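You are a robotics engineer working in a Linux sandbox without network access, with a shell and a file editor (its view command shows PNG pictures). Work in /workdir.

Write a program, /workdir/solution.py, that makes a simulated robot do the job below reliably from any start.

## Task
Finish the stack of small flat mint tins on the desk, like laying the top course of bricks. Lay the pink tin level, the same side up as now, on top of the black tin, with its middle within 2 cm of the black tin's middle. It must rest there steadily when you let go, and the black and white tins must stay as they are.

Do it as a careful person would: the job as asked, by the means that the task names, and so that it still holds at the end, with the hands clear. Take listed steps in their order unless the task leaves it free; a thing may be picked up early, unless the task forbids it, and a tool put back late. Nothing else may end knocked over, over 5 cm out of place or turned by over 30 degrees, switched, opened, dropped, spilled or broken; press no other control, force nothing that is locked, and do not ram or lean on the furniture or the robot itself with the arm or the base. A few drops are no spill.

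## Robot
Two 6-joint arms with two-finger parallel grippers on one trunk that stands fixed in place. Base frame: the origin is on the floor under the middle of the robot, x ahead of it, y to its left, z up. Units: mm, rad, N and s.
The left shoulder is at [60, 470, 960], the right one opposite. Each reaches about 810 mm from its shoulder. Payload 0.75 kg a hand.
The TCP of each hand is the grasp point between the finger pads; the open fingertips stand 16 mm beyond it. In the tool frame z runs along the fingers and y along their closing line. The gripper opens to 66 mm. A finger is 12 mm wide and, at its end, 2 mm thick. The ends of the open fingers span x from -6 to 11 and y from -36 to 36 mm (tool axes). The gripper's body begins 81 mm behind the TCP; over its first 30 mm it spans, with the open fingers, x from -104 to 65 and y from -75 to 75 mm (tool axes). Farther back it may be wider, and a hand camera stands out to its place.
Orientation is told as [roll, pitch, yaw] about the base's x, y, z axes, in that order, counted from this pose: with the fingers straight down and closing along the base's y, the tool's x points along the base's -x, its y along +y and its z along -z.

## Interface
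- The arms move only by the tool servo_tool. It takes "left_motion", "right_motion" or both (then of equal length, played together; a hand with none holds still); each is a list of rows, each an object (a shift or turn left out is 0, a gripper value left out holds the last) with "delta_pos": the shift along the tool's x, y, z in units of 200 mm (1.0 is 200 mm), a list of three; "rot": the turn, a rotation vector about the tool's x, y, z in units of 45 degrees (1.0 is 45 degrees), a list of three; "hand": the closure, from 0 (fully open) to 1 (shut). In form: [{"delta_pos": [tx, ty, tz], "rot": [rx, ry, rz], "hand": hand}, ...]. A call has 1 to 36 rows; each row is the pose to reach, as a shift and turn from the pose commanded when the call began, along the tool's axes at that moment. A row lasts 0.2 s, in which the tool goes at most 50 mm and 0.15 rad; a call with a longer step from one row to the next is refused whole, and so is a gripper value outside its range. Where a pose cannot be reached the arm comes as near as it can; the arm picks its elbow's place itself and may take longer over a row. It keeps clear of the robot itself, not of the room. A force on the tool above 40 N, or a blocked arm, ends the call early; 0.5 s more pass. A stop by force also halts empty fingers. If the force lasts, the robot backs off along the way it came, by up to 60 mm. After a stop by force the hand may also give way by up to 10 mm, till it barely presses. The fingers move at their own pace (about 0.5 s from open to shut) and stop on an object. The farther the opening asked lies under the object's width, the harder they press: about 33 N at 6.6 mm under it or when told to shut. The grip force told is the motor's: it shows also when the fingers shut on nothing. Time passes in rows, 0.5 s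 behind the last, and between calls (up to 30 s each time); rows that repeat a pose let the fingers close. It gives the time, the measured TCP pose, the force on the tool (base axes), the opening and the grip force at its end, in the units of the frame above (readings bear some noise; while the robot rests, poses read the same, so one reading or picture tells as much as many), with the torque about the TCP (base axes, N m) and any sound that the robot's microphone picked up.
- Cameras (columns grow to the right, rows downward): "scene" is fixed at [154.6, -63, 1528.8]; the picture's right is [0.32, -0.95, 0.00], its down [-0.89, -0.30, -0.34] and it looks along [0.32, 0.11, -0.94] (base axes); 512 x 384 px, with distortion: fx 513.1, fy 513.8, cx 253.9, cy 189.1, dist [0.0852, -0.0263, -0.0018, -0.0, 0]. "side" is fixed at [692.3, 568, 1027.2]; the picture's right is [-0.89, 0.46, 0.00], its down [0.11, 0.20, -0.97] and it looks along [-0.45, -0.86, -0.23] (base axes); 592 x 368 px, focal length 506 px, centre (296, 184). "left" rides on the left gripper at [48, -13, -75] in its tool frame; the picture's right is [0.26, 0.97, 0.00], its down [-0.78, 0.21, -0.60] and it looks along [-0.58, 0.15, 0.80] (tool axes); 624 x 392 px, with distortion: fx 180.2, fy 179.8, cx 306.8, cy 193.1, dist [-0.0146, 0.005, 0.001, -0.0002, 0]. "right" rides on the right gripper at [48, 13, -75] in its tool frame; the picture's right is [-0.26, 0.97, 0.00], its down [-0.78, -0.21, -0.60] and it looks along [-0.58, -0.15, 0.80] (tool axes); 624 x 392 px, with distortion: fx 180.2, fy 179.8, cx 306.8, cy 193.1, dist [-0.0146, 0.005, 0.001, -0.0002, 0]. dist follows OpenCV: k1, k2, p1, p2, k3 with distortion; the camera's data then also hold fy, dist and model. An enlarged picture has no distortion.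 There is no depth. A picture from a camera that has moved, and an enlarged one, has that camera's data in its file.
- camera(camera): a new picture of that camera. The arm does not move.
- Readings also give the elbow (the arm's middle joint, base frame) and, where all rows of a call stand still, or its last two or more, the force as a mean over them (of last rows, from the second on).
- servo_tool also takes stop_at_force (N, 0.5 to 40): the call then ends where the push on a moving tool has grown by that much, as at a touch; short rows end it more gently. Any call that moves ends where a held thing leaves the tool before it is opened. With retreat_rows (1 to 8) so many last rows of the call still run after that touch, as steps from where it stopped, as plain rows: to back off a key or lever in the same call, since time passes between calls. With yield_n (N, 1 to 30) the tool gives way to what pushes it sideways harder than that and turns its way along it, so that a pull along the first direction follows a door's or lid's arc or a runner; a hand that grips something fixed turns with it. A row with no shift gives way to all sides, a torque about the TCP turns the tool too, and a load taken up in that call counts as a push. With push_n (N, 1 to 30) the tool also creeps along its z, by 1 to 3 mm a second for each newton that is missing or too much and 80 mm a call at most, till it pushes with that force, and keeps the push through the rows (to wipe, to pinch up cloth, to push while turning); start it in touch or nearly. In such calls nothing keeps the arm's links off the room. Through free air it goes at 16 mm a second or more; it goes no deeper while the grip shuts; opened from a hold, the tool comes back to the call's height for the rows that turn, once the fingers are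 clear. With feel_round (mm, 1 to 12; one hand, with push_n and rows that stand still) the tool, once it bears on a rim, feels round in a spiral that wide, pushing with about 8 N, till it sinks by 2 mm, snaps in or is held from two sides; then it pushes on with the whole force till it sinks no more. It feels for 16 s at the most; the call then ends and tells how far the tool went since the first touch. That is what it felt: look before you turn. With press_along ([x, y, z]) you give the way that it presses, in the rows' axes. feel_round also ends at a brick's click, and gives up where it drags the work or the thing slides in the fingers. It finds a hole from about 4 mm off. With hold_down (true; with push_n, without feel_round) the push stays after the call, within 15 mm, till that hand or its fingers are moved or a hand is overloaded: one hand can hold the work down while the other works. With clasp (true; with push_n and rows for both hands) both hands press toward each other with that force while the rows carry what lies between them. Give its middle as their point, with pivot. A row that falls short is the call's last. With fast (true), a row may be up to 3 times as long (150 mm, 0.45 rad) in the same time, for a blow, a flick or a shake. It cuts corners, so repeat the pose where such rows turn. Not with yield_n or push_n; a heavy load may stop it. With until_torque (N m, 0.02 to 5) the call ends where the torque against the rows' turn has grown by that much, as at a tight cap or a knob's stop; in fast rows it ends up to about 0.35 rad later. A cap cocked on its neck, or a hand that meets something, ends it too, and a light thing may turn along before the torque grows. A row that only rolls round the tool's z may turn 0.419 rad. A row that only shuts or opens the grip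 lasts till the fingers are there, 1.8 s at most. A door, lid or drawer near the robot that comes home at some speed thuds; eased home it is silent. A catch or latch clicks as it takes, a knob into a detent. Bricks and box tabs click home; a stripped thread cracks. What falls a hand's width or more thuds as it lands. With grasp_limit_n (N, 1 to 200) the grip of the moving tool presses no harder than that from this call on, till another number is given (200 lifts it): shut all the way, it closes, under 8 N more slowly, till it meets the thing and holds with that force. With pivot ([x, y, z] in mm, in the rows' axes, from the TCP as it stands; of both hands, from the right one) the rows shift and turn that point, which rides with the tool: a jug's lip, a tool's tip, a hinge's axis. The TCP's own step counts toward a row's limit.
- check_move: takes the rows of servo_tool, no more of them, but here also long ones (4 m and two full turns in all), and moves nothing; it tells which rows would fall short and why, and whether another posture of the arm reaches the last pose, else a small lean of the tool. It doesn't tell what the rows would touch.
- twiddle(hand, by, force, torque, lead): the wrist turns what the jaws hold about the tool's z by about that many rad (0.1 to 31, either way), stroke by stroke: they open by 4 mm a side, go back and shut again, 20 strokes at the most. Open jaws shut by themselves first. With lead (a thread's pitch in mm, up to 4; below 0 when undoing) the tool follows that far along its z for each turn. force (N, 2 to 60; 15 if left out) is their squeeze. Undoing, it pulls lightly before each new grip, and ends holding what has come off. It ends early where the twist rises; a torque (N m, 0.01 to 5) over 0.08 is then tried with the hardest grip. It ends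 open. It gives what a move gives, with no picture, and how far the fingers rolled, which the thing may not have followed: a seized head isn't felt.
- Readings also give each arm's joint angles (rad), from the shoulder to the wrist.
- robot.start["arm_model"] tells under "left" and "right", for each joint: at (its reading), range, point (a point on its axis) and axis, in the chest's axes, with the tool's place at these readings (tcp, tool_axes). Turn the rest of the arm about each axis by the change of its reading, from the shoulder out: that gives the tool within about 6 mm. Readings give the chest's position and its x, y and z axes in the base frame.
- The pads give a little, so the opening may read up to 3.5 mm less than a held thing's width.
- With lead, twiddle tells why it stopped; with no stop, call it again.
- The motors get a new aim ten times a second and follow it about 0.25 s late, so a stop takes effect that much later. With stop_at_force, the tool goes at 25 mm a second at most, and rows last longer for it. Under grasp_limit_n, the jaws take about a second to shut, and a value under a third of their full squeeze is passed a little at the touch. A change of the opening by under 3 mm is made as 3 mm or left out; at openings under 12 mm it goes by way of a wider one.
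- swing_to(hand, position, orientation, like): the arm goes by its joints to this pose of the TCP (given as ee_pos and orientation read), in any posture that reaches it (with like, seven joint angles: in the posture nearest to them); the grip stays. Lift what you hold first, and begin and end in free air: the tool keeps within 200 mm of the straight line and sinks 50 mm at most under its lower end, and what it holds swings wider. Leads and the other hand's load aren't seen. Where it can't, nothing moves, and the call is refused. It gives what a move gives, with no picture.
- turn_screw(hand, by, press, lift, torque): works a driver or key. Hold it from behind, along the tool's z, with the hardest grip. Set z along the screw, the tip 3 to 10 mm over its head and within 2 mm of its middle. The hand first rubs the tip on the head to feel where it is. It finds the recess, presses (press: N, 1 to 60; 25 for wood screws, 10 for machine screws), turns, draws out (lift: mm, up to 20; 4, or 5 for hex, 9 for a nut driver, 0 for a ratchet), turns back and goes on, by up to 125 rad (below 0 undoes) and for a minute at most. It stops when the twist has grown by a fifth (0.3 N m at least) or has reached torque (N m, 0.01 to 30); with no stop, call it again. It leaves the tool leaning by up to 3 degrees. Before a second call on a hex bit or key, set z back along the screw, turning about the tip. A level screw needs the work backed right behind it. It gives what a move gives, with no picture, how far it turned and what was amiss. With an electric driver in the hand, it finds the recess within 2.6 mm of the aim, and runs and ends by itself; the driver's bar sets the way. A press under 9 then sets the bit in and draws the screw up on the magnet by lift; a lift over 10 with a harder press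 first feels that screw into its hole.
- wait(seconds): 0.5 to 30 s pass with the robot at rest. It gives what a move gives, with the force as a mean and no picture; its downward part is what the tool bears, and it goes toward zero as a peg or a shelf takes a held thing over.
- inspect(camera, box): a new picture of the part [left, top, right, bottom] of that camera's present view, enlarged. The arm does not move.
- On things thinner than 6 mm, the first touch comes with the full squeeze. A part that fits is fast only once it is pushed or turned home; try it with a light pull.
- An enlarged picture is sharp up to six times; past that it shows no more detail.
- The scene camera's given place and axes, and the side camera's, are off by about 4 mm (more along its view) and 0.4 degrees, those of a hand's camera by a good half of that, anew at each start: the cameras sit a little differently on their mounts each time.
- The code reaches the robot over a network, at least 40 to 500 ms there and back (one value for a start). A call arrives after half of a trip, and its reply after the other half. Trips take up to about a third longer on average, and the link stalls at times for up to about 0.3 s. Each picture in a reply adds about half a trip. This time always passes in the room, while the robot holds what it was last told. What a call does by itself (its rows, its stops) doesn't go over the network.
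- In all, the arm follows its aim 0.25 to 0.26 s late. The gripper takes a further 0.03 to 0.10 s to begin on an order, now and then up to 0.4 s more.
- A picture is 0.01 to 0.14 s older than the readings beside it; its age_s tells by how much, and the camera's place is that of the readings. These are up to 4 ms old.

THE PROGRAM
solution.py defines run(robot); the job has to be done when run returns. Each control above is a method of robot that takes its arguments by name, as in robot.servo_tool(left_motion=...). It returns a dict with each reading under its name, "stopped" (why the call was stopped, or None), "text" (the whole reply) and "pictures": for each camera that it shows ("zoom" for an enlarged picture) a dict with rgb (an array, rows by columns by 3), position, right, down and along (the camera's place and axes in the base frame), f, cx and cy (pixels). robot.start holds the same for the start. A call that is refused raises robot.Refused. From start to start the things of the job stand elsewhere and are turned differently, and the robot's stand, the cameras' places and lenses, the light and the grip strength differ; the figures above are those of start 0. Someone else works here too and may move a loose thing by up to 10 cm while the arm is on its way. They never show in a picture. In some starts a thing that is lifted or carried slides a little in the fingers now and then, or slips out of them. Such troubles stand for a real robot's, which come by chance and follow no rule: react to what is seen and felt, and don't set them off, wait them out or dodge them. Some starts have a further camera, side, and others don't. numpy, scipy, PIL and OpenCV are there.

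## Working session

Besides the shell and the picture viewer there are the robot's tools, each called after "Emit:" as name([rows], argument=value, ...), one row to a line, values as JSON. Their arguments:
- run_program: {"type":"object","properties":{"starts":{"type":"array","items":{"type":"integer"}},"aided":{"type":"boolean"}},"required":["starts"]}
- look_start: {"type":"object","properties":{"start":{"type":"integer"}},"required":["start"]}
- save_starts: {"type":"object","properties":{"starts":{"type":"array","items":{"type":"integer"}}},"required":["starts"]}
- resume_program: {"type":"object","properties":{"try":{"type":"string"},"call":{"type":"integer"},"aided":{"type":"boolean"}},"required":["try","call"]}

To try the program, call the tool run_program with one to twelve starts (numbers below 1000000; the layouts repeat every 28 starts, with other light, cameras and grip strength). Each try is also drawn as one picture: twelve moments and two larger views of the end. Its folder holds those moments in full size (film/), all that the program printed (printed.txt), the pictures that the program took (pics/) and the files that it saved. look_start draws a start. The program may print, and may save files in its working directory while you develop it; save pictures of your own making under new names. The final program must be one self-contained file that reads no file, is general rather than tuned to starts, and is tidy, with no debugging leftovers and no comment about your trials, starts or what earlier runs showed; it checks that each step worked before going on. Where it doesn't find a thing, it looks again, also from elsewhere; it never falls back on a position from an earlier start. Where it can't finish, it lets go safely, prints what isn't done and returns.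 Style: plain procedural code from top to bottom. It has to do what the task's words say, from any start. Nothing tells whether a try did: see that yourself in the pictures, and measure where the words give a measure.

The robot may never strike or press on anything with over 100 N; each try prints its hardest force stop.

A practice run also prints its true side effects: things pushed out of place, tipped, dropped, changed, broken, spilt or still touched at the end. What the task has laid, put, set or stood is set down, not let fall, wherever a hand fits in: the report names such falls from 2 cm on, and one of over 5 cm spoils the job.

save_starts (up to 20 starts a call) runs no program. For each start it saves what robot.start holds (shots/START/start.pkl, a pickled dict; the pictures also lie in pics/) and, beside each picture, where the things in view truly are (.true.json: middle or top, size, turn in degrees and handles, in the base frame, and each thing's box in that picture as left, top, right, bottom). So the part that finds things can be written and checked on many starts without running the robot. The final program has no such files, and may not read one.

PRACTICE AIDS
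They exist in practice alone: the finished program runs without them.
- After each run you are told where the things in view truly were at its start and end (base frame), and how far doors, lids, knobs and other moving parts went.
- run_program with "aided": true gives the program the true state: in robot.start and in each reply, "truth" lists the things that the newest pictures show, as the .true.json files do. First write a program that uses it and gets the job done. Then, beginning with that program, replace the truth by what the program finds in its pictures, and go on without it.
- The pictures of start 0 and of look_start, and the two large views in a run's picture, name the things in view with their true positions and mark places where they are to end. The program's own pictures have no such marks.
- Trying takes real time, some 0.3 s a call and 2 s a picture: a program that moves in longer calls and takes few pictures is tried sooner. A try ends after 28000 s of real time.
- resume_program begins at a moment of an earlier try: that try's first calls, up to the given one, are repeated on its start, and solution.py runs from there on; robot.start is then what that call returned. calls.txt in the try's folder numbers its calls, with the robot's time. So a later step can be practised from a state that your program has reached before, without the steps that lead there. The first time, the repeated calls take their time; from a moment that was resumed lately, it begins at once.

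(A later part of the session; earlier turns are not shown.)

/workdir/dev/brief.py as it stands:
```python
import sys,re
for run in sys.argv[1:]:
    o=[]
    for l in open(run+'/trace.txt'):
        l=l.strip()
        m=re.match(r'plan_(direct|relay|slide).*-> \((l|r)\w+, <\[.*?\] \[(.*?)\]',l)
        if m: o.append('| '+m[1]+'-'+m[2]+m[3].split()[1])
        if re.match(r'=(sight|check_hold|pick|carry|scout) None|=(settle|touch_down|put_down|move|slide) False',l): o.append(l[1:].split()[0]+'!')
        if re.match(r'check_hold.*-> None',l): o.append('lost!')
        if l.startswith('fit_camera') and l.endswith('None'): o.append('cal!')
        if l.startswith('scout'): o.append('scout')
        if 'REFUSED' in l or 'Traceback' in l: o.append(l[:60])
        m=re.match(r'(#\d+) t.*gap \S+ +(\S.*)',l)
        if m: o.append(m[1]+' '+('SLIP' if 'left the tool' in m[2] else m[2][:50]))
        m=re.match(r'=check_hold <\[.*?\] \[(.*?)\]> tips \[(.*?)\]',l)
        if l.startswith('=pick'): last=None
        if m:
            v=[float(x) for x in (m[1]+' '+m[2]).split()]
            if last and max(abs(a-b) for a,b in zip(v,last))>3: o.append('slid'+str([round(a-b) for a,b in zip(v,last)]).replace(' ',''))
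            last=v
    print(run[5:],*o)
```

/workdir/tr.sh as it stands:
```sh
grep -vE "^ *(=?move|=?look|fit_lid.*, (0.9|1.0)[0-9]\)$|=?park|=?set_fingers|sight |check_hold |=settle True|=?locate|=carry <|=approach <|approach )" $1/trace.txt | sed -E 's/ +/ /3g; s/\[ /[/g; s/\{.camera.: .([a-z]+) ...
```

Emit:
run_program(starts=[141,169,117,145,173,123,64,68,54,73,49,51])

```text
start 141: the program ran to its end; ended at 173 s after 79 calls; force stops 0; side effects: desk sachet tipped; picture: runs/016_start141/film.png
truly, at the start (base frame, mm): mint tin middle [545.0, -66.0, 732.0], turned 180.0 degrees; mint tin middle [480.0, -90.0, 746.0], turned 180.0 degrees; mint tin middle [480.0, -90.0, 732.0], turned 180.0 degrees; portable speaker volume dial middle [640.0, -19.0, 796.0], turned to 0.0 degrees (shut 0.0, open 180.0); portable speaker middle [680.0, -15.0, 754.0], turned -175.0 degrees
truly, at the end (base frame, mm): mint tin middle [523.0, -69.0, 747.0], turned -174.0 degrees; mint tin middle [479.0, -90.0, 746.0], turned -179.0 degrees; mint tin middle [480.0, -90.0, 732.0], turned 180.0 degrees
truly, parts that move: portable speaker volume dial turns from 0 (shut) to 180 (open) degrees: 0 at the start, 0 to 0 on the way, 0 at the end; hair clip jaw turns from 0 (shut) to 30 (open) degrees: -0 at the start, -0 to -0 on the way, -0 at the end; portable speaker power button slides from 0 (shut) to 2 (open) mm: -0 at the start, -0 to -0 on the way, -0 at the end; laptop lid turns from 0 (shut) to 115 (open) degrees: -0 at the start, -0 to -0 on the way, -0 at the end
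Not done: the pink tin is 54 mm from its place on the black tin.

start 169: the program ran to its end; ended at 115 s after 65 calls; force stops 0; side effects: none; picture: runs/016_start169/film.png
truly, at the start (base frame, mm): mint tin middle [545.0, -66.0, 732.0], turned -180.0 degrees; mint tin middle [480.0, -90.0, 746.0], turned -180.0 degrees; mint tin middle [480.0, -90.0, 732.0], turned -180.0 degrees; portable speaker volume dial middle [640.0, -18.0, 796.0], turned to 0.0 degrees (shut 0.0, open 180.0); portable speaker middle [680.0, -15.0, 754.0], turned -175.0 degrees; portable speaker power button middle [740.0, -10.0, 786.0], slid to -0.0 (shut 0.0, open 2.0)
truly, at the end (base frame, mm): mint tin middle [482.0, -90.0, 760.0], turned 180.0 degrees; mint tin middle [480.0, -90.0, 746.0], turned 180.0 degrees; bottle cap middle [490.0, 650.0, 876.0], turned 180.0 degrees; hair clip jaw middle [401.0, 610.0, 732.0], turned to -0.0 degrees (shut 0.0, open 30.0); hair clip middle [400.0, 610.0, 728.0], turned -150.0 degrees; drinking bottle middle [490.0, 650.0, 806.0], turned 180.0 degrees; cup lid middle [410.0, 770.0, 894.0], turned 180.0 degrees; takeaway cup middle [410.0, 770.0, 805.0], turned 180.0 degrees
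truly, parts that move: portable speaker volume dial turns from 0 (shut) to 180 (open) degrees: 0 at the start, 0 to 0 on the way, 0 at the end; portable speaker power button slides from 0 (shut) to 2 (open) mm: -0 at the start, -0 to -0 on the way, -0 at the end; hair clip jaw turns from 0 (shut) to 30 (open) degrees: -0 at the start, -0 to -0 on the way, -0 at the end
Done: the pink tin lies on the black tin.

start 117: the program ran to its end; ended at 155 s after 89 calls; force stops 0; side effects: none; picture: runs/016_start117/film.png
truly, at the start (base frame, mm): mint tin middle [602.0, 166.0, 732.0], turned 180.0 degrees; mint tin middle [530.0, -90.0, 746.0], turned 180.0 degrees; mint tin middle [530.0, -90.0, 732.0], turned 180.0 degrees; portable speaker volume dial middle [690.0, -19.0, 796.0], turned to 0.0 degrees (shut 0.0, open 180.0); computer mouse middle [730.0, 250.0, 746.0], turned -160.0 degrees; portable speaker middle [730.0, -15.0, 754.0], turned -175.0 degrees
truly, at the end (base frame, mm): mint tin middle [525.0, -90.0, 760.0], turned -179.0 degrees; mint tin middle [530.0, -90.0, 746.0], turned -180.0 degrees; bottle cap middle [540.0, 650.0, 876.0], turned 180.0 degrees; hair clip jaw middle [451.0, 610.0, 732.0], turned to -0.0 degrees (shut 0.0, open 30.0); hair clip middle [450.0, 610.0, 728.0], turned -150.0 degrees; drinking bottle middle [540.0, 650.0, 806.0], turned 180.0 degrees; cup lid middle [460.0, 770.0, 894.0], turned 180.0 degrees
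truly, parts that move: portable speaker volume dial turns from 0 (shut) to 180 (open) degrees: 0 at the start, 0 to 0 on the way, 0 at the end; hair clip jaw turns from 0 (shut) to 30 (open) degrees: -0 at the start, -0 to -0 on the way, -0 at the end; portable speaker power button slides from 0 (shut) to 2 (open) mm: -0 at the start, -0 to -0 on the way, -0 at the end; laptop lid turns from 0 (shut) to 115 (open) degrees: -0 at the start, -0 to -0 on the way, -0 at the end
Done: the pink tin lies on the black tin.

start 145: the program ran to its end; ended at 159 s after 82 calls; force stops 0; side effects: none; picture: runs/016_start145/film.png
truly, at the start (base frame, mm): mint tin middle [602.0, 166.0, 732.0], turned 180.0 degrees; mint tin middle [530.0, -90.0, 746.0], turned 180.0 degrees; mint tin middle [530.0, -90.0, 732.0], turned 180.0 degrees; computer mouse middle [730.0, 250.0, 746.0], turned -160.0 degrees; portable speaker volume dial middle [690.0, -19.0, 796.0], turned to 0.0 degrees (shut 0.0, open 180.0); mouse mat middle [740.0, 220.0, 726.0], turned -176.0 degrees; portable speaker middle [730.0, -15.0, 754.0], turned -175.0 degrees
truly, at the end (base frame, mm): mint tin middle [522.0, -92.0, 760.0], turned -179.0 degrees; mint tin middle [529.0, -90.0, 746.0], turned -179.0 degrees; bottle cap middle [540.0, 650.0, 876.0], turned 180.0 degrees; hair clip jaw middle [451.0, 610.0, 732.0], turned to -0.0 degrees (shut 0.0, open 30.0); hair clip middle [450.0, 610.0, 728.0], turned -150.0 degrees; drinking bottle middle [540.0, 650.0, 806.0], turned 180.0 degrees; cup lid middle [460.0, 770.0, 894.0], turned 180.0 degrees
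truly, parts that move: portable speaker volume dial turns from 0 (shut) to 180 (open) degrees: 0 at the start, 0 to 0 on the way, 0 at the end; hair clip jaw turns from 0 (shut) to 30 (open) degrees: -0 at the start, -0 to -0 on the way, -0 at the end; portable speaker power button slides from 0 (shut) to 2 (open) mm: -0 at the start, -0 to -0 on the way, -0 at the end; laptop lid turns from 0 (shut) to 115 (open) degrees: -0 at the start, -0 to -0 on the way, -0 at the end
Done: the pink tin lies on the black tin.

start 173: the program ran to its end; ended at 248 s after 116 calls; force stops 0; side effects: none; picture: runs/016_start173/film.png
truly, at the start (base frame, mm): mint tin middle [602.0, 166.0, 732.0], turned 180.0 degrees; mint tin middle [530.0, -90.0, 746.0], turned 180.0 degrees; cup lid middle [460.0, 770.0, 894.0], turned 180.0 degrees; takeaway cup middle [460.0, 770.0, 805.0], turned 180.0 degrees; bottle cap middle [540.0, 650.0, 876.0], turned 180.0 degrees; drinking bottle middle [540.0, 650.0, 806.0], turned 180.0 degrees; hair clip jaw middle [451.0, 610.0, 732.0], turned to -0.0 degrees (shut 0.0, open 30.0); small card box middle [570.0, 800.0, 767.0], turned -150.0 degrees; mint tin middle [530.0, -90.0, 732.0], turned 180.0 degrees; desk lamp head middle [750.0, 785.0, 1045.0], turned to 48.0 degrees (shut 0.0, open 60.0)
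truly, at the end (base frame, mm): mint tin middle [525.0, -89.0, 760.0], turned -179.0 degrees; mint tin middle [530.0, -89.0, 746.0], turned -180.0 degrees; bottle cap middle [540.0, 650.0, 876.0], turned 180.0 degrees; hair clip jaw middle [451.0, 610.0, 732.0], turned to -0.0 degrees (shut 0.0, open 30.0); drinking bottle middle [540.0, 650.0, 806.0], turned 180.0 degrees; cup lid middle [460.0, 770.0, 894.0], turned 180.0 degrees
truly, parts that move: hair clip jaw turns from 0 (shut) to 30 (open) degrees: -0 at the start, -0 to -0 on the way, -0 at the end; desk lamp head turns from 0 (shut) to 60 (open) degrees: 48 at the start, 48 to 48 on the way, 48 at the end; portable speaker volume dial turns from 0 (shut) to 180 (open) degrees: 0 at the start, 0 to 0 on the way, 0 at the end; portable speaker power button slides from 0 (shut) to 2 (open) mm: -0 at the start, -0 to -0 on the way, -0 at the end; laptop lid turns from 0 (shut) to 115 (open) degrees: -0 at the start, -0 to -0 on the way, -0 at the end
Done: the pink tin lies on the black tin.

start 123: the program ran to its end; ended at 177 s after 88 calls; force stops 0; side effects: none; picture: runs/016_start123/film.png
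truly, at the start (base frame, mm): mint tin middle [589.0, 141.0, 732.0], turned 180.0 degrees; mint tin middle [530.0, -90.0, 746.0], turned 180.0 degrees; cup lid middle [460.0, 770.0, 894.0], turned 180.0 degrees; takeaway cup middle [460.0, 770.0, 805.0], turned 180.0 degrees; bottle cap middle [540.0, 650.0, 876.0], turned 180.0 degrees; mint tin middle [530.0, -90.0, 732.0], turned 180.0 degrees; drinking bottle middle [540.0, 650.0, 806.0], turned 180.0 degrees; hair clip jaw middle [451.0, 610.0, 732.0], turned to -0.0 degrees (shut 0.0, open 30.0); small card box middle [570.0, 800.0, 767.0], turned -150.0 degrees; portable speaker volume dial middle [690.0, -19.0, 796.0], turned to 0.0 degrees (shut 0.0, open 180.0); desk lamp head middle [750.0, 785.0, 1045.0], turned to 48.0 degrees (shut 0.0, open 60.0); portable speaker middle [730.0, -15.0, 754.0], turned -175.0 degrees
truly, at the end (base frame, mm): mint tin middle [531.0, -91.0, 760.0], turned 180.0 degrees; mint tin middle [530.0, -90.0, 746.0], turned 180.0 degrees; bottle cap middle [540.0, 650.0, 876.0], turned 180.0 degrees; hair clip jaw middle [451.0, 610.0, 732.0], turned to -0.0 degrees (shut 0.0, open 30.0); drinking bottle middle [540.0, 650.0, 806.0], turned 180.0 degrees; cup lid middle [460.0, 770.0, 894.0], turned 180.0 degrees
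truly, parts that move: hair clip jaw turns from 0 (shut) to 30 (open) degrees: -0 at the start, -0 to -0 on the way, -0 at the end; portable speaker volume dial turns from 0 (shut) to 180 (open) degrees: 0 at the start, 0 to 0 on the way, 0 at the end; desk lamp head turns from 0 (shut) to 60 (open) degrees: 48 at the start, 48 to 48 on the way, 48 at the end; portable speaker power button slides from 0 (shut) to 2 (open) mm: -0 at the start, -0 to -0 on the way, -0 at the end; laptop lid turns from 0 (shut) to 115 (open) degrees: -0 at the start, -0 to -0 on the way, -0 at the end
Done: the pink tin lies on the black tin.

start 64: the program ran to its end; ended at 145 s after 78 calls; force stops 0; side effects: none; picture: runs/016_start64/film.png
truly, at the start (base frame, mm): mint tin middle [536.0, 39.0, 732.0], turned 180.0 degrees; mint tin middle [530.0, -90.0, 746.0], turned 180.0 degrees; mint tin middle [530.0, -90.0, 732.0], turned 180.0 degrees; portable speaker volume dial middle [690.0, -19.0, 796.0], turned to 0.0 degrees (shut 0.0, open 180.0); portable speaker middle [730.0, -15.0, 754.0], turned -175.0 degrees; computer mouse middle [730.0, 250.0, 746.0], turned -160.0 degrees; mouse mat middle [740.0, 220.0, 726.0], turned -176.0 degrees; portable speaker power button middle [790.0, -10.0, 786.0], slid to -0.0 (shut 0.0, open 2.0)
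truly, at the end (base frame, mm): mint tin middle [530.0, -90.0, 760.0], turned 179.0 degrees; mint tin middle [531.0, -90.0, 746.0], turned 180.0 degrees; bottle cap middle [540.0, 650.0, 876.0], turned 180.0 degrees; hair clip jaw middle [451.0, 610.0, 732.0], turned to -0.0 degrees (shut 0.0, open 30.0); hair clip middle [450.0, 610.0, 728.0], turned -150.0 degrees; drinking bottle middle [540.0, 650.0, 806.0], turned 180.0 degrees; cup lid middle [460.0, 770.0, 894.0], turned 180.0 degrees; takeaway cup middle [460.0, 770.0, 805.0], turned 180.0 degrees
truly, parts that move: portable speaker volume dial turns from 0 (shut) to 180 (open) degrees: 0 at the start, 0 to 0 on the way, 0 at the end; portable speaker power button slides from 0 (shut) to 2 (open) mm: -0 at the start, -0 to -0 on the way, -0 at the end; hair clip jaw turns from 0 (shut) to 30 (open) degrees: -0 at the start, -0 to -0 on the way, -0 at the end
Done: the pink tin lies on the black tin.

start 68: the program ran to its end; ended at 176 s after 88 calls; force stops 0; side effects: none; picture: runs/016_start68/film.png
truly, at the start (base frame, mm): mint tin middle [541.0, 29.0, 732.0], turned 180.0 degrees; mint tin middle [480.0, -90.0, 746.0], turned 180.0 degrees; mint tin middle [480.0, -90.0, 732.0], turned 180.0 degrees; portable speaker volume dial middle [640.0, -19.0, 796.0], turned to 0.0 degrees (shut 0.0, open 180.0); computer mouse middle [680.0, 250.0, 746.0], turned -160.0 degrees; mouse mat middle [690.0, 220.0, 726.0], turned -176.0 degrees; portable speaker middle [680.0, -15.0, 754.0], turned -175.0 degrees; portable speaker power button middle [740.0, -10.0, 786.0], slid to -0.0 (shut 0.0, open 2.0)
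truly, at the end (base frame, mm): mint tin middle [479.0, -88.0, 760.0], turned -179.0 degrees; mint tin middle [480.0, -89.0, 746.0], turned 180.0 degrees; bottle cap middle [490.0, 650.0, 876.0], turned 180.0 degrees; hair clip jaw middle [401.0, 610.0, 732.0], turned to -0.0 degrees (shut 0.0, open 30.0); hair clip middle [400.0, 610.0, 728.0], turned -150.0 degrees; drinking bottle middle [490.0, 650.0, 806.0], turned 180.0 degrees; cup lid middle [410.0, 770.0, 894.0], turned 180.0 degrees; takeaway cup middle [410.0, 770.0, 805.0], turned 180.0 degrees
truly, parts that move: portable speaker volume dial turns from 0 (shut) to 180 (open) degrees: 0 at the start, 0 to 0 on the way, 0 at the end; portable speaker power button slides from 0 (shut) to 2 (open) mm: -0 at the start, -0 to -0 on the way, -0 at the end; hair clip jaw turns from 0 (shut) to 30 (open) degrees: -0 at the start, -0 to -0 on the way, -0 at the end; laptop lid turns from 0 (shut) to 115 (open) degrees: -0 at the start, -0 to -0 on the way, -0 at the end
Done: the pink tin lies on the black tin.

start 54: the program ran to its end; ended at 130 s after 71 calls; force stops 0; side effects: none; picture: runs/016_start54/film.png
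truly, at the start (base frame, mm): mint tin middle [534.0, 82.0, 732.0], turned 180.0 degrees; mint tin middle [530.0, -90.0, 746.0], turned 180.0 degrees; mint tin middle [530.0, -90.0, 732.0], turned 180.0 degrees; portable speaker volume dial middle [690.0, -19.0, 796.0], turned to 0.0 degrees (shut 0.0, open 180.0); portable speaker middle [730.0, -15.0, 754.0], turned -175.0 degrees
truly, at the end (base frame, mm): mint tin middle [531.0, -91.0, 760.0], turned -180.0 degrees; mint tin middle [530.0, -90.0, 746.0], turned -180.0 degrees; hair clip jaw middle [451.0, 610.0, 732.0], turned to -0.0 degrees (shut 0.0, open 30.0); hair clip middle [450.0, 610.0, 728.0], turned -150.0 degrees; drinking bottle middle [540.0, 650.0, 806.0], turned 180.0 degrees; cup lid middle [460.0, 770.0, 894.0], turned 180.0 degrees
truly, parts that move: portable speaker volume dial turns from 0 (shut) to 180 (open) degrees: 0 at the start, 0 to 0 on the way, 0 at the end; hair clip jaw turns from 0 (shut) to 30 (open) degrees: -0 at the start, -0 to -0 on the way, -0 at the end; portable speaker power button slides from 0 (shut) to 2 (open) mm: -0 at the start, -0 to -0 on the way, -0 at the end
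Done: the pink tin lies on the black tin.

start 73: the program ran to its end; ended at 138 s after 81 calls; force stops 0; side effects: none; picture: runs/016_start73/film.png
truly, at the start (base frame, mm): mint tin middle [550.0, 112.0, 732.0], turned 180.0 degrees; mint tin middle [530.0, -90.0, 746.0], turned 180.0 degrees; mint tin middle [530.0, -90.0, 732.0], turned 180.0 degrees; portable speaker volume dial middle [690.0, -19.0, 796.0], turned to 0.0 degrees (shut 0.0, open 180.0)
truly, at the end (base frame, mm): mint tin middle [528.0, -91.0, 760.0], turned -180.0 degrees; mint tin middle [530.0, -90.0, 746.0], turned 180.0 degrees; hair clip middle [450.0, 610.0, 728.0], turned -150.0 degrees; drinking bottle middle [540.0, 650.0, 806.0], turned 180.0 degrees; cup lid middle [460.0, 770.0, 894.0], turned 180.0 degrees; takeaway cup middle [460.0, 770.0, 805.0], turned 180.0 degrees
truly, parts that move: portable speaker volume dial turns from 0 (shut) to 180 (open) degrees: 0 at the start, 0 to 0 on the way, 0 at the end; portable speaker power button slides from 0 (shut) to 2 (open) mm: -0 at the start, -0 to -0 on the way, -0 at the end
Done: the pink tin lies on the black tin.

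start 49: the program ran to its end; ended at 159 s after 91 calls; force stops 0; side effects: none; picture: runs/016_start49/film.png
truly, at the start (base frame, mm): mint tin middle [517.0, 208.0, 732.0], turned -180.0 degrees; mint tin middle [530.0, -90.0, 746.0], turned -180.0 degrees; mint tin middle [530.0, -90.0, 732.0], turned -180.0 degrees; portable speaker volume dial middle [690.0, -18.0, 796.0], turned to 0.0 degrees (shut 0.0, open 180.0); computer mouse middle [730.0, 250.0, 746.0], turned -160.0 degrees
truly, at the end (base frame, mm): mint tin middle [531.0, -91.0, 760.0], turned 179.0 degrees; mint tin middle [530.0, -90.0, 746.0], turned 180.0 degrees; bottle cap middle [540.0, 650.0, 876.0], turned 180.0 degrees; hair clip jaw middle [451.0, 610.0, 732.0], turned to -0.0 degrees (shut 0.0, open 30.0); hair clip middle [450.0, 610.0, 728.0], turned -150.0 degrees; drinking bottle middle [540.0, 650.0, 806.0], turned 180.0 degrees; cup lid middle [460.0, 770.0, 894.0], turned 180.0 degrees
truly, parts that move: portable speaker volume dial turns from 0 (shut) to 180 (open) degrees: 0 at the start, 0 to 0 on the way, 0 at the end; hair clip jaw turns from 0 (shut) to 30 (open) degrees: -0 at the start, -0 to -0 on the way, -0 at the end; portable speaker power button slides from 0 (shut) to 2 (open) mm: -0 at the start, -0 to -0 on the way, -0 at the end; laptop lid turns from 0 (shut) to 115 (open) degrees: -0 at the start, -0 to -0 on the way, -0 at the end
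Done: the pink tin lies on the black tin.

start 51: the program ran to its end; ended at 110 s after 60 calls; force stops 0; side effects: none; picture: runs/016_start51/film.png
truly, at the start (base frame, mm): mint tin middle [499.0, 10.0, 732.0], turned 180.0 degrees; mint tin middle [480.0, -90.0, 746.0], turned 180.0 degrees; mint tin middle [480.0, -90.0, 732.0], turned 180.0 degrees; portable speaker volume dial middle [640.0, -19.0, 796.0], turned to 0.0 degrees (shut 0.0, open 180.0); portable speaker middle [680.0, -15.0, 754.0], turned -175.0 degrees
truly, at the end (base frame, mm): mint tin middle [477.0, -92.0, 760.0], turned -180.0 degrees; mint tin middle [480.0, -90.0, 746.0], turned 180.0 degrees; bottle cap middle [490.0, 650.0, 876.0], turned 180.0 degrees; hair clip jaw middle [401.0, 610.0, 732.0], turned to -0.0 degrees (shut 0.0, open 30.0); hair clip middle [400.0, 610.0, 728.0], turned -150.0 degrees; drinking bottle middle [490.0, 650.0, 806.0], turned 180.0 degrees; cup lid middle [410.0, 770.0, 894.0], turned 180.0 degrees; takeaway cup middle [410.0, 770.0, 805.0], turned 180.0 degrees; mint tin middle [480.0, -90.0, 732.0], turned 180.0 degrees
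truly, parts that move: portable speaker volume dial turns from 0 (shut) to 180 (open) degrees: 0 at the start, 0 to 0 on the way, 0 at the end; hair clip jaw turns from 0 (shut) to 30 (open) degrees: -0 at the start, -0 to -0 on the way, -0 at the end; portable speaker power button slides from 0 (shut) to 2 (open) mm: -0 at the start, -0 to -0 on the way, -0 at the end
Done: the pink tin lies on the black tin.
```

```bash
cd /workdir && python dev/brief.py runs/016_* | head -80; sh tr.sh runs/016_start141 200 | head -150; ls runs/016_start141
```

```text
016_start117 | slide-l12.1 sight! sight! slide! | relay-l25. | direct-r35.
016_start123 | relay-l35. sight! sight! pick! | relay-l25. | direct-r35.
016_start141 | slide-r15.8 | direct-r30. #35 SLIP move! settle! carry! | direct-r30. #61 SLIP move! settle! carry! scout
016_start145 | relay-l35. | direct-r35.
016_start169 | slide-r15.8 | direct-r35.
016_start173 | slide-l11.9 | relay-l25. slid[0,2,0,0,0,6] slid[0,1,0,0,0,4] | direct-r35. sight! sight! pick! | direct-r35.
016_start49 | relay-l20. sight! sight! pick! | relay-l20. | direct-r35.
016_start51 | direct-r35. #19 SLIP move! settle! carry! | direct-r35.
016_start54 | relay-l25. slid[0,2,0,0,0,4] #27 SLIP move! put_down! | direct-r35.
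016_start64 | relay-l35. | direct-r35.
016_start68 | relay-l35. sight! sight! pick! | relay-l15. | direct-r25. slid[0,-1,0,0,0,4]
016_start73 | relay-l30. | direct-r35. cal!
survey  (left, right) None
      #1 t4.5 l rows 19 at [298.3, 401.8, 1007.4] [-1.7 -0.9 0.2] F [12.0, -4.1, 4.5] gap 65.9/0.0 
      #2 t8.0 r rows 13 at [298.7, -400.9, 1006.7] [1.3 -1.3 0.1] F [11.9, 4.5, 1.5] gap 65.9/0.0 
  #3 camera scene 
    #4 inspect scene 
    #5 inspect scene 
=survey (<[543.9 -63.5 732.1] [0. 0. -179.5]>, <[478.9 -87.5 746.1] [0. 0. -179.8]>, {})
plan_direct (left, right) <[543.9 -63.5 732.1] [0. 0. -179.5]> <[478.9 -87.5 760.1] [0. 0. -179.8]> {} -> None [0.0s]
plan_relay (left, right) <[543.9 -63.5 732.1] [0. 0. -179.5]> <[478.9 -87.5 760.1] [0. 0. -179.8]> {} -> None [0.0s]
plan_slide (left, right) <[543.9 -63.5 732.1] [0. 0. -179.5]> {} -> (right, <[5.1 6.7 13.8] [19.6 15.8 92.3]>, <[21.4 -45.9 7.5] [19.6 15.8 92.3]>, [20.5 -54.6 0. ]) [0.3s]
slide  right <[5.1 6.7 13.8] [19.6 15.8 92.3]> <[21.4 -45.9 7.5] [19.6 15.8 92.3]> [20.5 -54.6 0. ] <[543.9 -63.5 732.1] [0. 0. -179.5]> {}
    calibrate  right {}
        #6 t16.9 r rows 23 at [498.3, -134.8, 780.8] [-1.5 34.1 -90.7] F [-12.8, -8.0, 4.8] gap 65.9/0.1 
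      #7 inspect right 
      fit_camera_mount {} 65.90 -> <[50.7 13.4 -76.2] [-36.6 0. 104.8]>
    =calibrate None
      #8 t20.3 r rows 11 at [538.0, -70.2, 883.7] [19.5 15.6 -87.7] F [-17.9, -15.3, -1.0] gap 65.9/0.1 
      #9 t23.1 r rows 10 at [538.0, -70.3, 820.5] [19.6 15.4 -87.3] F [4.1, 2.6, 5.6] gap 65.9/0.1 
        #10 inspect right 
    =sight <[544.8 -67.4 739. ] [0. 0. -179.5]> skew [0.7 -1.4 -3.4] tips [2.1 -3.3 67.1]
      #11 t25.7 r rows 7 at [540.1, -73.1, 788.9] [19.5 18.3 -89.8] F [1.6, 2.5, 4.2] gap 65.9/0.1 
        #12 inspect right 
    =sight <[544.6 -67.4 739.2] [0. 0. -179.5]> skew [1. -1.6 -3.2] tips [-0.2 -0.6 35.6]
    #13 t28.2 r rows 4 at [540.3, -73.7, 787.7] [19.5 18.6 -90. ] F [-4.8, -1.4, 4.2] gap 0.0/23.4 
    #14 t31.2 r rows 11 at [523.1, -21.1, 784.6] [20.2 18.4 -89.7] F [-15.9, -18.0, 3.5] gap 0.0/23.1 
  settle  right <[522.9 -21.7 760.7] [19.6 15.8 -87.3]> 5.00 3.00
      #15 t33.8 r rows 9 at [522.9, -20.1, 763.0] [20.1 18.3 -89.7] F [-6.5, -7.6, 5.7] gap 0.0/22.9 
  settle  right <[522.9 -21.7 746.7] [19.6 15.8 -87.3]> 3.00 2.50
      #16 t36.5 r rows 10 at [522.1, -19.7, 747.2] [20. 18.6 -89.6] F [-4.3, -4.9, 5.9] gap 0.0/23.0 
    #17 t42.1 r rows 24 at [542.9, -76.2, 744.8] [19.5 18.7 -90. ] F [18.1, 15.0, -7.9] gap 0.0/23.0 
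=slide True
survey  (left, right) <[478.9 -87.5 746.1] [0. 0. -179.8]>
      #18 t46.1 r rows 16 at [543.8, -78.4, 877.4] [19.2 18.2 -90.4] F [-1.7, -0.6, -8.4] gap 0.0/23.3 
      #19 t51.7 r rows 24 at [299.8, -399.0, 1004.3] [2.6 0.7 -3. ] F [11.8, 4.7, 1.7] gap 0.0/23.5 
      #20 t53.7 r rows 4 at [299.2, -399.9, 1004.3] [2.5 0.6 -3. ] F [10.8, 2.6, 2.1] gap 65.7/0.1 
  #21 camera scene 
    #22 inspect scene 
    #23 inspect scene 
=survey (<[565.1 -110.7 732. ] [0. 0. -168.5]>, <[478.9 -87.5 746. ] [0. 0. -179.8]>, {})
plan_direct (left, right) <[565.1 -110.7 732. ] [0. 0. -168.5]> <[478.9 -87.5 760. ] [0. 0. -179.8]> {} -> (right, <[0. 10.2 5.9] [0. 30. 90.]>) [0.0s]
transfer  right <[0. 10.2 5.9] [0. 30. 90.]> <[565.1 -110.7 732. ] [0. 0. -168.5]> <[478.9 -87.5 760. ] [0. 0. -179.8]> {} <[478.9 -87.5 746. ] [0. 0. -179.8]>
  plan_route <[565.1 -110.7 732. ] [0. 0. -168.5]> <[468.7 -8.5 777. ] [0. 0. -179.8]> <[0. 10.2 5.9] [0. 30. 90.]> {} -> (<[565.1 -110.7 777. ] [0. 0. -168.5]>, <[468.7 -8.5 777. ] [0. 0. -179.8]>) [
  pick  right <[565.1 -110.7 732. ] [0. 0. -168.5]> <[0. 10.2 5.9] [0. 30. 90.]> {}
      calibrate  right {} -> None
        #24 t62.3 r rows 23 at [565.2, -123.2, 861.8] [-2.3 30.9 -83. ] F [-27.8, -13.4, 0.0] gap 65.7/0.0 
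        #25 t64.9 r rows 9 at [567.2, -119.2, 814.9] [-0.8 31.7 -82.1] F [6.4, 2.0, 4.4] gap 65.7/0.1 
          #26 inspect right 
      =sight <[567.7 -114.9 739.3] [0. 0. -168.5]> skew [0.9 -2.3 -3.3] tips [1.5 -6.6 62.5]
        #27 t67.6 r rows 7 at [569.4, -126.2, 779.9] [-1.3 32.2 -82.6] F [-1.0, -1.0, 5.3] gap 65.7/0.0 
          #28 inspect right 
      =sight <[567.2 -113.9 739.1] [-0. 0. -168.5]> skew [0.6 -1.6 -3.4] tips [0.7 2. 28.3]
      #29 t70.3 r rows 7 at [571.9, -124.4, 766.3] [-1.2 31.6 -82.6] F [-22.3, -11.1, 5.3] gap 65.7/0.0 
        #30 inspect right 
    =sight <[567.9 -114.3 739. ] [0. 0. -168.5]> skew [0.6 -2.1 -3.7] tips [-2.3 0.9 14.3]
      #31 t73.4 r rows 9 at [567.3, -123.5, 744.8] [-1.9 32. -82.6] F [-23.7, -12.5, 7.2] gap 65.7/0.0 
        #32 inspect right 
    =sight <[567. -113.6 738.9] [0. 0. -168.5]> skew [0.9 -2.1 -3.4] tips [1.9 -0.3 -7. ]
      #33 t75.7 r rows 4 at [568.6, -123.1, 744.9] [-1.5 32. -82.5] F [-9.6, -5.2, 4.1] gap 48.8/33.4 
      #34 t77.3 r rows 4 at [568.6, -123.1, 744.9] [-1.5 32. -82.5] F [-9.6, -5.0, 5.0] gap 48.8/33.0 
  =pick <[567. -113.6 738.9] [0. 0. -168.5]>
  carry  right <[0. 10.2 5.9] [0. 30. 90.]> (<[567. -113.6 783.9] [0. 0. -168.5]>, <[470.6 -11.4 783.9] [0. 0. -179.8]>) 7.00
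    settle  right <[569. -123.5 789.8] [0. 30. -78.5]> 12.00 7.00
        #35 t79.8 r rows 8 at [567.2, -123.9, 788.2] [-2.2 31.7 -83.1] F [-20.7, -8.7, 1.1] gap 0.0/25.7 stopped in row 8 (right hand): the held thing left the tool; the commanded pose is now the meas
    =settle False
  =carry None
=transfer False
survey  (left, right) <[478.9 -87.5 746. ] [0. 0. -179.8]>
      #36 t83.0 r rows 12 at [566.7, -123.4, 876.4] [-2.8 31.7 -83.4] F [-5.1, -2.2, -7.4] gap 0.0/25.7 
      #37 t88.4 r rows 23 at [295.6, -400.9, 1003.2] [1.8 0.6 -3.5] F [11.5, 4.6, 1.1] gap 0.0/25.7 
      #38 t90.4 r rows 4 at [295.3, -401.1, 1003.2] [1.8 0.6 -3.5] F [8.0, 2.5, 1.1] gap 65.7/0.0 
  #39 camera scene 
    #40 inspect scene 
    #41 inspect scene 
=survey (<[561.6 -111.5 732.1] [0. 0. -168.4]>, <[478.9 -87.5 746.1] [0. 0. -179.8]>, {})
plan_direct (left, right) <[561.6 -111.5 732.1] [0. 0. -168.4]> <[478.9 -87.5 760.1] [0. 0. -179.8]> {} -> (right, <[0. 10.2 5.9] [0. 30. 90.]>) [0.0s]
transfer  right <[0. 10.2 5.9] [0. 30. 90.]> <[561.6 -111.5 732.1] [0. 0. -168.4]> <[478.9 -87.5 760.1] [0. 0. -179.8]> {} <[478.9 -87.5 746.1] [0. 0. -179.8]>
  plan_route <[561.6 -111.5 732.1] [0. 0. -168.4]> <[468.7 -8.5 777.1] [0. 0. -179.8]> <[0. 10.2 5.9] [0. 30. 90.]> {} -> (<[561.6 -111.5 777.1] [0. 0. -168.4]>, <[468.7 -8.5 777.1] [0. 0. -179.8]>) [
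  pick  right <[561.6 -111.5 732.1] [0. 0. -168.4]> <[0. 10.2 5.9] [0. 30. 90.]> {}
      calibrate  right {} -> None
        #42 t99.0 r rows 23 at [564.8, -121.4, 863.3] [-3. 31.5 -83.3] F [-24.0, -11.3, -2.3] gap 65.7/0.1 
        #43 t101.6 r rows 9 at [563.6, -121.6, 813.3] [-1. 31.9 -82.5] F [5.7, 0.5, 4.9] gap 65.7/0.1 
          #44 inspect right 
      =sight <[564.3 -116.5 738.6] [-0. 0. -168.4]> skew [0.8 -2.1 -3.4] tips [1.8 -4.8 61.3]
        #45 t104.3 r rows 7 at [567.5, -123.2, 784.5] [-0.3 32.4 -81.8] F [2.6, 2.0, 4.7] gap 65.7/0.1 
          #46 inspect right 
      =sight <[564.4 -115.7 738.8] [0. 0. -168.4]> skew [0.5 -2.1 -3.5] tips [-1.7 -1.9 32.5]
      #47 t107.2 r rows 8 at [563.9, -128.0, 762.3] [-2.6 32. -83. ] F [-24.9, -11.2, 5.4] gap 65.7/0.1 
        #48 inspect right 
    =sight <[564.3 -115. 739.1] [0. 0. -168.4]> skew [0.7 -1.5 -3.6] tips [2.9 3.2 10.6]
      #49 t109.7 r rows 6 at [567.3, -124.6, 766.1] [-1.4 31.4 -82.7] F [7.0, 2.6, -8.0] gap 65.7/0.0 
        #50 inspect right 
    =sight <[563.9 -115. 739.4] [0. 0. -168.4]> skew [0.6 -2.4 -3.5] tips [-1.2 0. 14. ]
      #51 t112.8 r rows 9 at [567.0, -124.5, 747.1] [-1.4 32.1 -82.5] F [-26.5, -10.7, 6.6] gap 65.7/0.1 
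        #52 inspect right 
    =sight <[563.8 -115.3 739.3] [0. 0. -168.4]> skew [1.2 -2.1 -3.1] tips [-1.3 0.3 -4.8]
      #53 t115.1 r rows 5 at [564.2, -125.3, 743.0] [-1.3 32.2 -82.7] F [29.0, 12.6, -10.1] gap 65.7/0.1 
        #54 inspect right 
    =sight <[563.7 -115.2 739. ] [0. 0. -168.4]> skew [1. -1.8 -3.4] tips [1.7 0.7 -8.9]
      #55 t117.3 r rows 5 at [566.1, -123.5, 746.8] [-0.5 31.7 -81.7] F [-13.4, -7.5, 5.9] gap 65.7/0.1 
        #56 inspect right 
    =sight <[563.6 -114.5 739.5] [-0. 0. -168.4]> skew [1.1 -2.2 -3.3] tips [-0.4 -0.8 -5.1]
      #57 t119.6 r rows 4 at [566.0, -123.4, 746.8] [-0.5 31.7 -81.7] F [-16.1, -9.4, 5.3] gap 48.8/32.6 
      #58 t121.2 r rows 4 at [566.0, -123.3, 746.8] [-0.5 31.7 -81.7] F [-16.2, -8.3, 6.2] gap 48.8/32.3 
  =pick <[563.6 -114.5 739.5] [-0. 0. -168.4]>
  carry  right <[0. 10.2 5.9] [0. 30. 90.]> (<[563.6 -114.5 784.5] [0. 0. -168.4]>, <[470.7 -11.5 784.5] [0. 0. -179.8]>) 7.00
    settle  right <[565.6 -124.5 790.4] [0. 30. -78.4]> 12.00 7.00
        #59 t123.6 r rows 8 at [564.5, -124.9, 788.5] [-0.8 31.9 -82.4] F [21.1, 10.1, -7.9] gap 48.8/33.6 
        #60 inspect right 
    =check_hold <[-0.3 9. 7.8] [-0.5 28.7 90.1]> tips [-0.1 -0.8 -5. ] tin <[562.4 -116.1 780.2] [-1. 0.5 -168.9]>
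    settle  right <[471. -20.6 792.3] [-0.5 28.7 -89.7]> 12.00 7.00
        #61 t127.0 r rows 16 at [507.4, -60.8, 792.4] [-0.9 31.4 -88.8] F [3.9, 2.6, 0.3] gap 0.0/26.1 stopped in row 9 (right hand): the held thing left the tool; the commanded pose is now the measur
    =settle False
  =carry None
=transfer False
survey  (left, right) <[478.9 -87.5 746.1] [0. 0. -179.8]>
      #62 t130.2 r rows 12 at [506.2, -61.2, 875.2] [-1.5 31.1 -89. ] F [1.7, 0.6, -7.0] gap 0.0/25.7 
      #63 t135.6 r rows 23 at [296.4, -401.1, 1004.1] [2.3 1. -3.5] F [8.8, 4.3, 2.5] gap 0.0/25.7 
      #64 t137.6 r rows 4 at [296.5, -401.3, 1004.1] [2.2 1. -3.5] F [8.6, 2.7, 1.6] gap 65.7/0.1 
  #65 camera scene 
    #66 inspect scene 
    fit_lid {} pink <[524. -66. 751.] [0. 0. -176.]> True -> (<[521.5 -65.8 756.1] [-7.5 -6. -170.5]>, 0.13)
    fit_lid {} pink <[524. -66. 751.] [0. 0. -170.]> True -> (<[539. -77.6 656.2] [-4.5 -15.6 -166.5]>, 0.42)
    fit_lid {} pink <[524. -66. 751.] [-28.6 0. -176. ]> True -> (<[526.9 -70.1 729.1] [-16.8 1. -169.6]>, 0.16)
    fit_lid {} pink <[524. -66. 751.] [28.6 0. -176. ]> True -> (<[550.7 -83.8 596.3] [5.7 -7.2 -169.3]>, 0.44)
    fit_lid {} pink <[524. -66. 751.] [0. -28.6 -176. ]> True -> (<[523. -67.4 741.9] [-1.7 -25.1 -170.7]>, 0.39)
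    fit_lid {} pink <[524. -66. 751.] [0. 28.6 -176. ]> True -> (<[541.5 -77.9 642.4] [9.2 32.3 -165.1]>, 0.36)
    #67 inspect scene 
  #68 camera scene 
    #69 inspect scene 
    fit_lid {} pink <[524. -66. 751.] [0. 0. -176.]> True -> (<[539.5 -77.5 653.8] [-0.6 -16.7 -168.2]>, 0.43)
    fit_lid {} pink <[524. -66. 751.] [0. 0. -170.]> True -> (<[540.7 -78.5 647.3] [-3.4 -15.7 -166.7]>, 0.42)
    fit_lid {} pink <[524. -66. 751.] [-28.6 0. -176. ]> True -> (<[526.4 -70.4 732.9] [-21.7 5.5 -170.9]>, 0.16)
    fit_lid {} pink <[524. -66. 751.] [28.6 0. -176. ]> True -> (<[540.4 -77.7 648.8] [2.7 -15.2 -169.5]>, 0.43)
    fit_lid {} pink <[524. -66. 751.] [0. -28.6 -176. ]> True -> (<[523.2 -67.6 740.9] [-2.3 -25. -170.4]>, 0.39)
    fit_lid {} pink <[524. -66. 751.] [0. 28.6 -176. ]> True -> (<[540.9 -77.9 645.6] [13.5 33.4 -163.3]>, 0.38)
    #70 inspect scene 
  scout  (left, right) pink
      #71 t150.5 l rows 23 at [519.5, 190.6, 928.4] [2.6 34.2 91.5] F [-17.8, 7.0, -0.6] gap 65.9/0.1 
    #72 camera left 
      #73 inspect left 
      fit_lid {} pink <[512. -46. 751.] [0. 0. 16.]> True -> (<[496. -106.7 676.4] [-54. 4.2 20.8]>, 0.16)
      fit_lid {} pink <[512. -46. 751.] [0. 0. 10.]> True -> (<[495.7 -107.5 675.7] [-54. 3.2 21.8]>, 0.20)
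      fit_lid {} pink <[512. -46. 751.] [-28.6 0. 16. ]> True -> (<[511.8 -62.4 732.6] [-47.4 -9.9 27.4]>, 0.00)
      fit_lid {} pink <[512. -46. 751.] [28.6 0. 16. ]> True -> (<[497.1 -186.2 593.1] [34.3 -9.7 33.1]>, 0.00)
      fit_lid {} pink <[512. -46. 751.] [0. -28.6 16. ]> True -> (<[511.9 -43.4 762. ] [-5.3 -22.9 3. ]>, 0.00)
      fit_lid {} pink <[512. -46. 751.] [0. 28.6 16. ]> True -> (<[511.5 -80. 721.4] [8.1 39.1 26.9]>, 0.21)
      #74 inspect left 
      fit_lid {} pink <[414. 344. 751.] [0. 0. -20.]> True -> (<[392. 383. 695.8] [11.5 2.1 1.4]>, 0.00)
      fit_lid {} pink <[414. 344. 751.] [-28.6 0. -20. ]> True -> (<[383.9 380.3 674.7] [-12.7 8.6 -1.4]>, 0.00)
      fit_lid {} pink <[414. 344. 751.] [28.6 -0. -20. ]> True -> (<[404.4 363.6 724.8] [23.6 -6.7 -10.1]>, 0.00)
calls.txt
film
film.png
log.pkl
pics
printed.txt
solution.py
trace.txt
```

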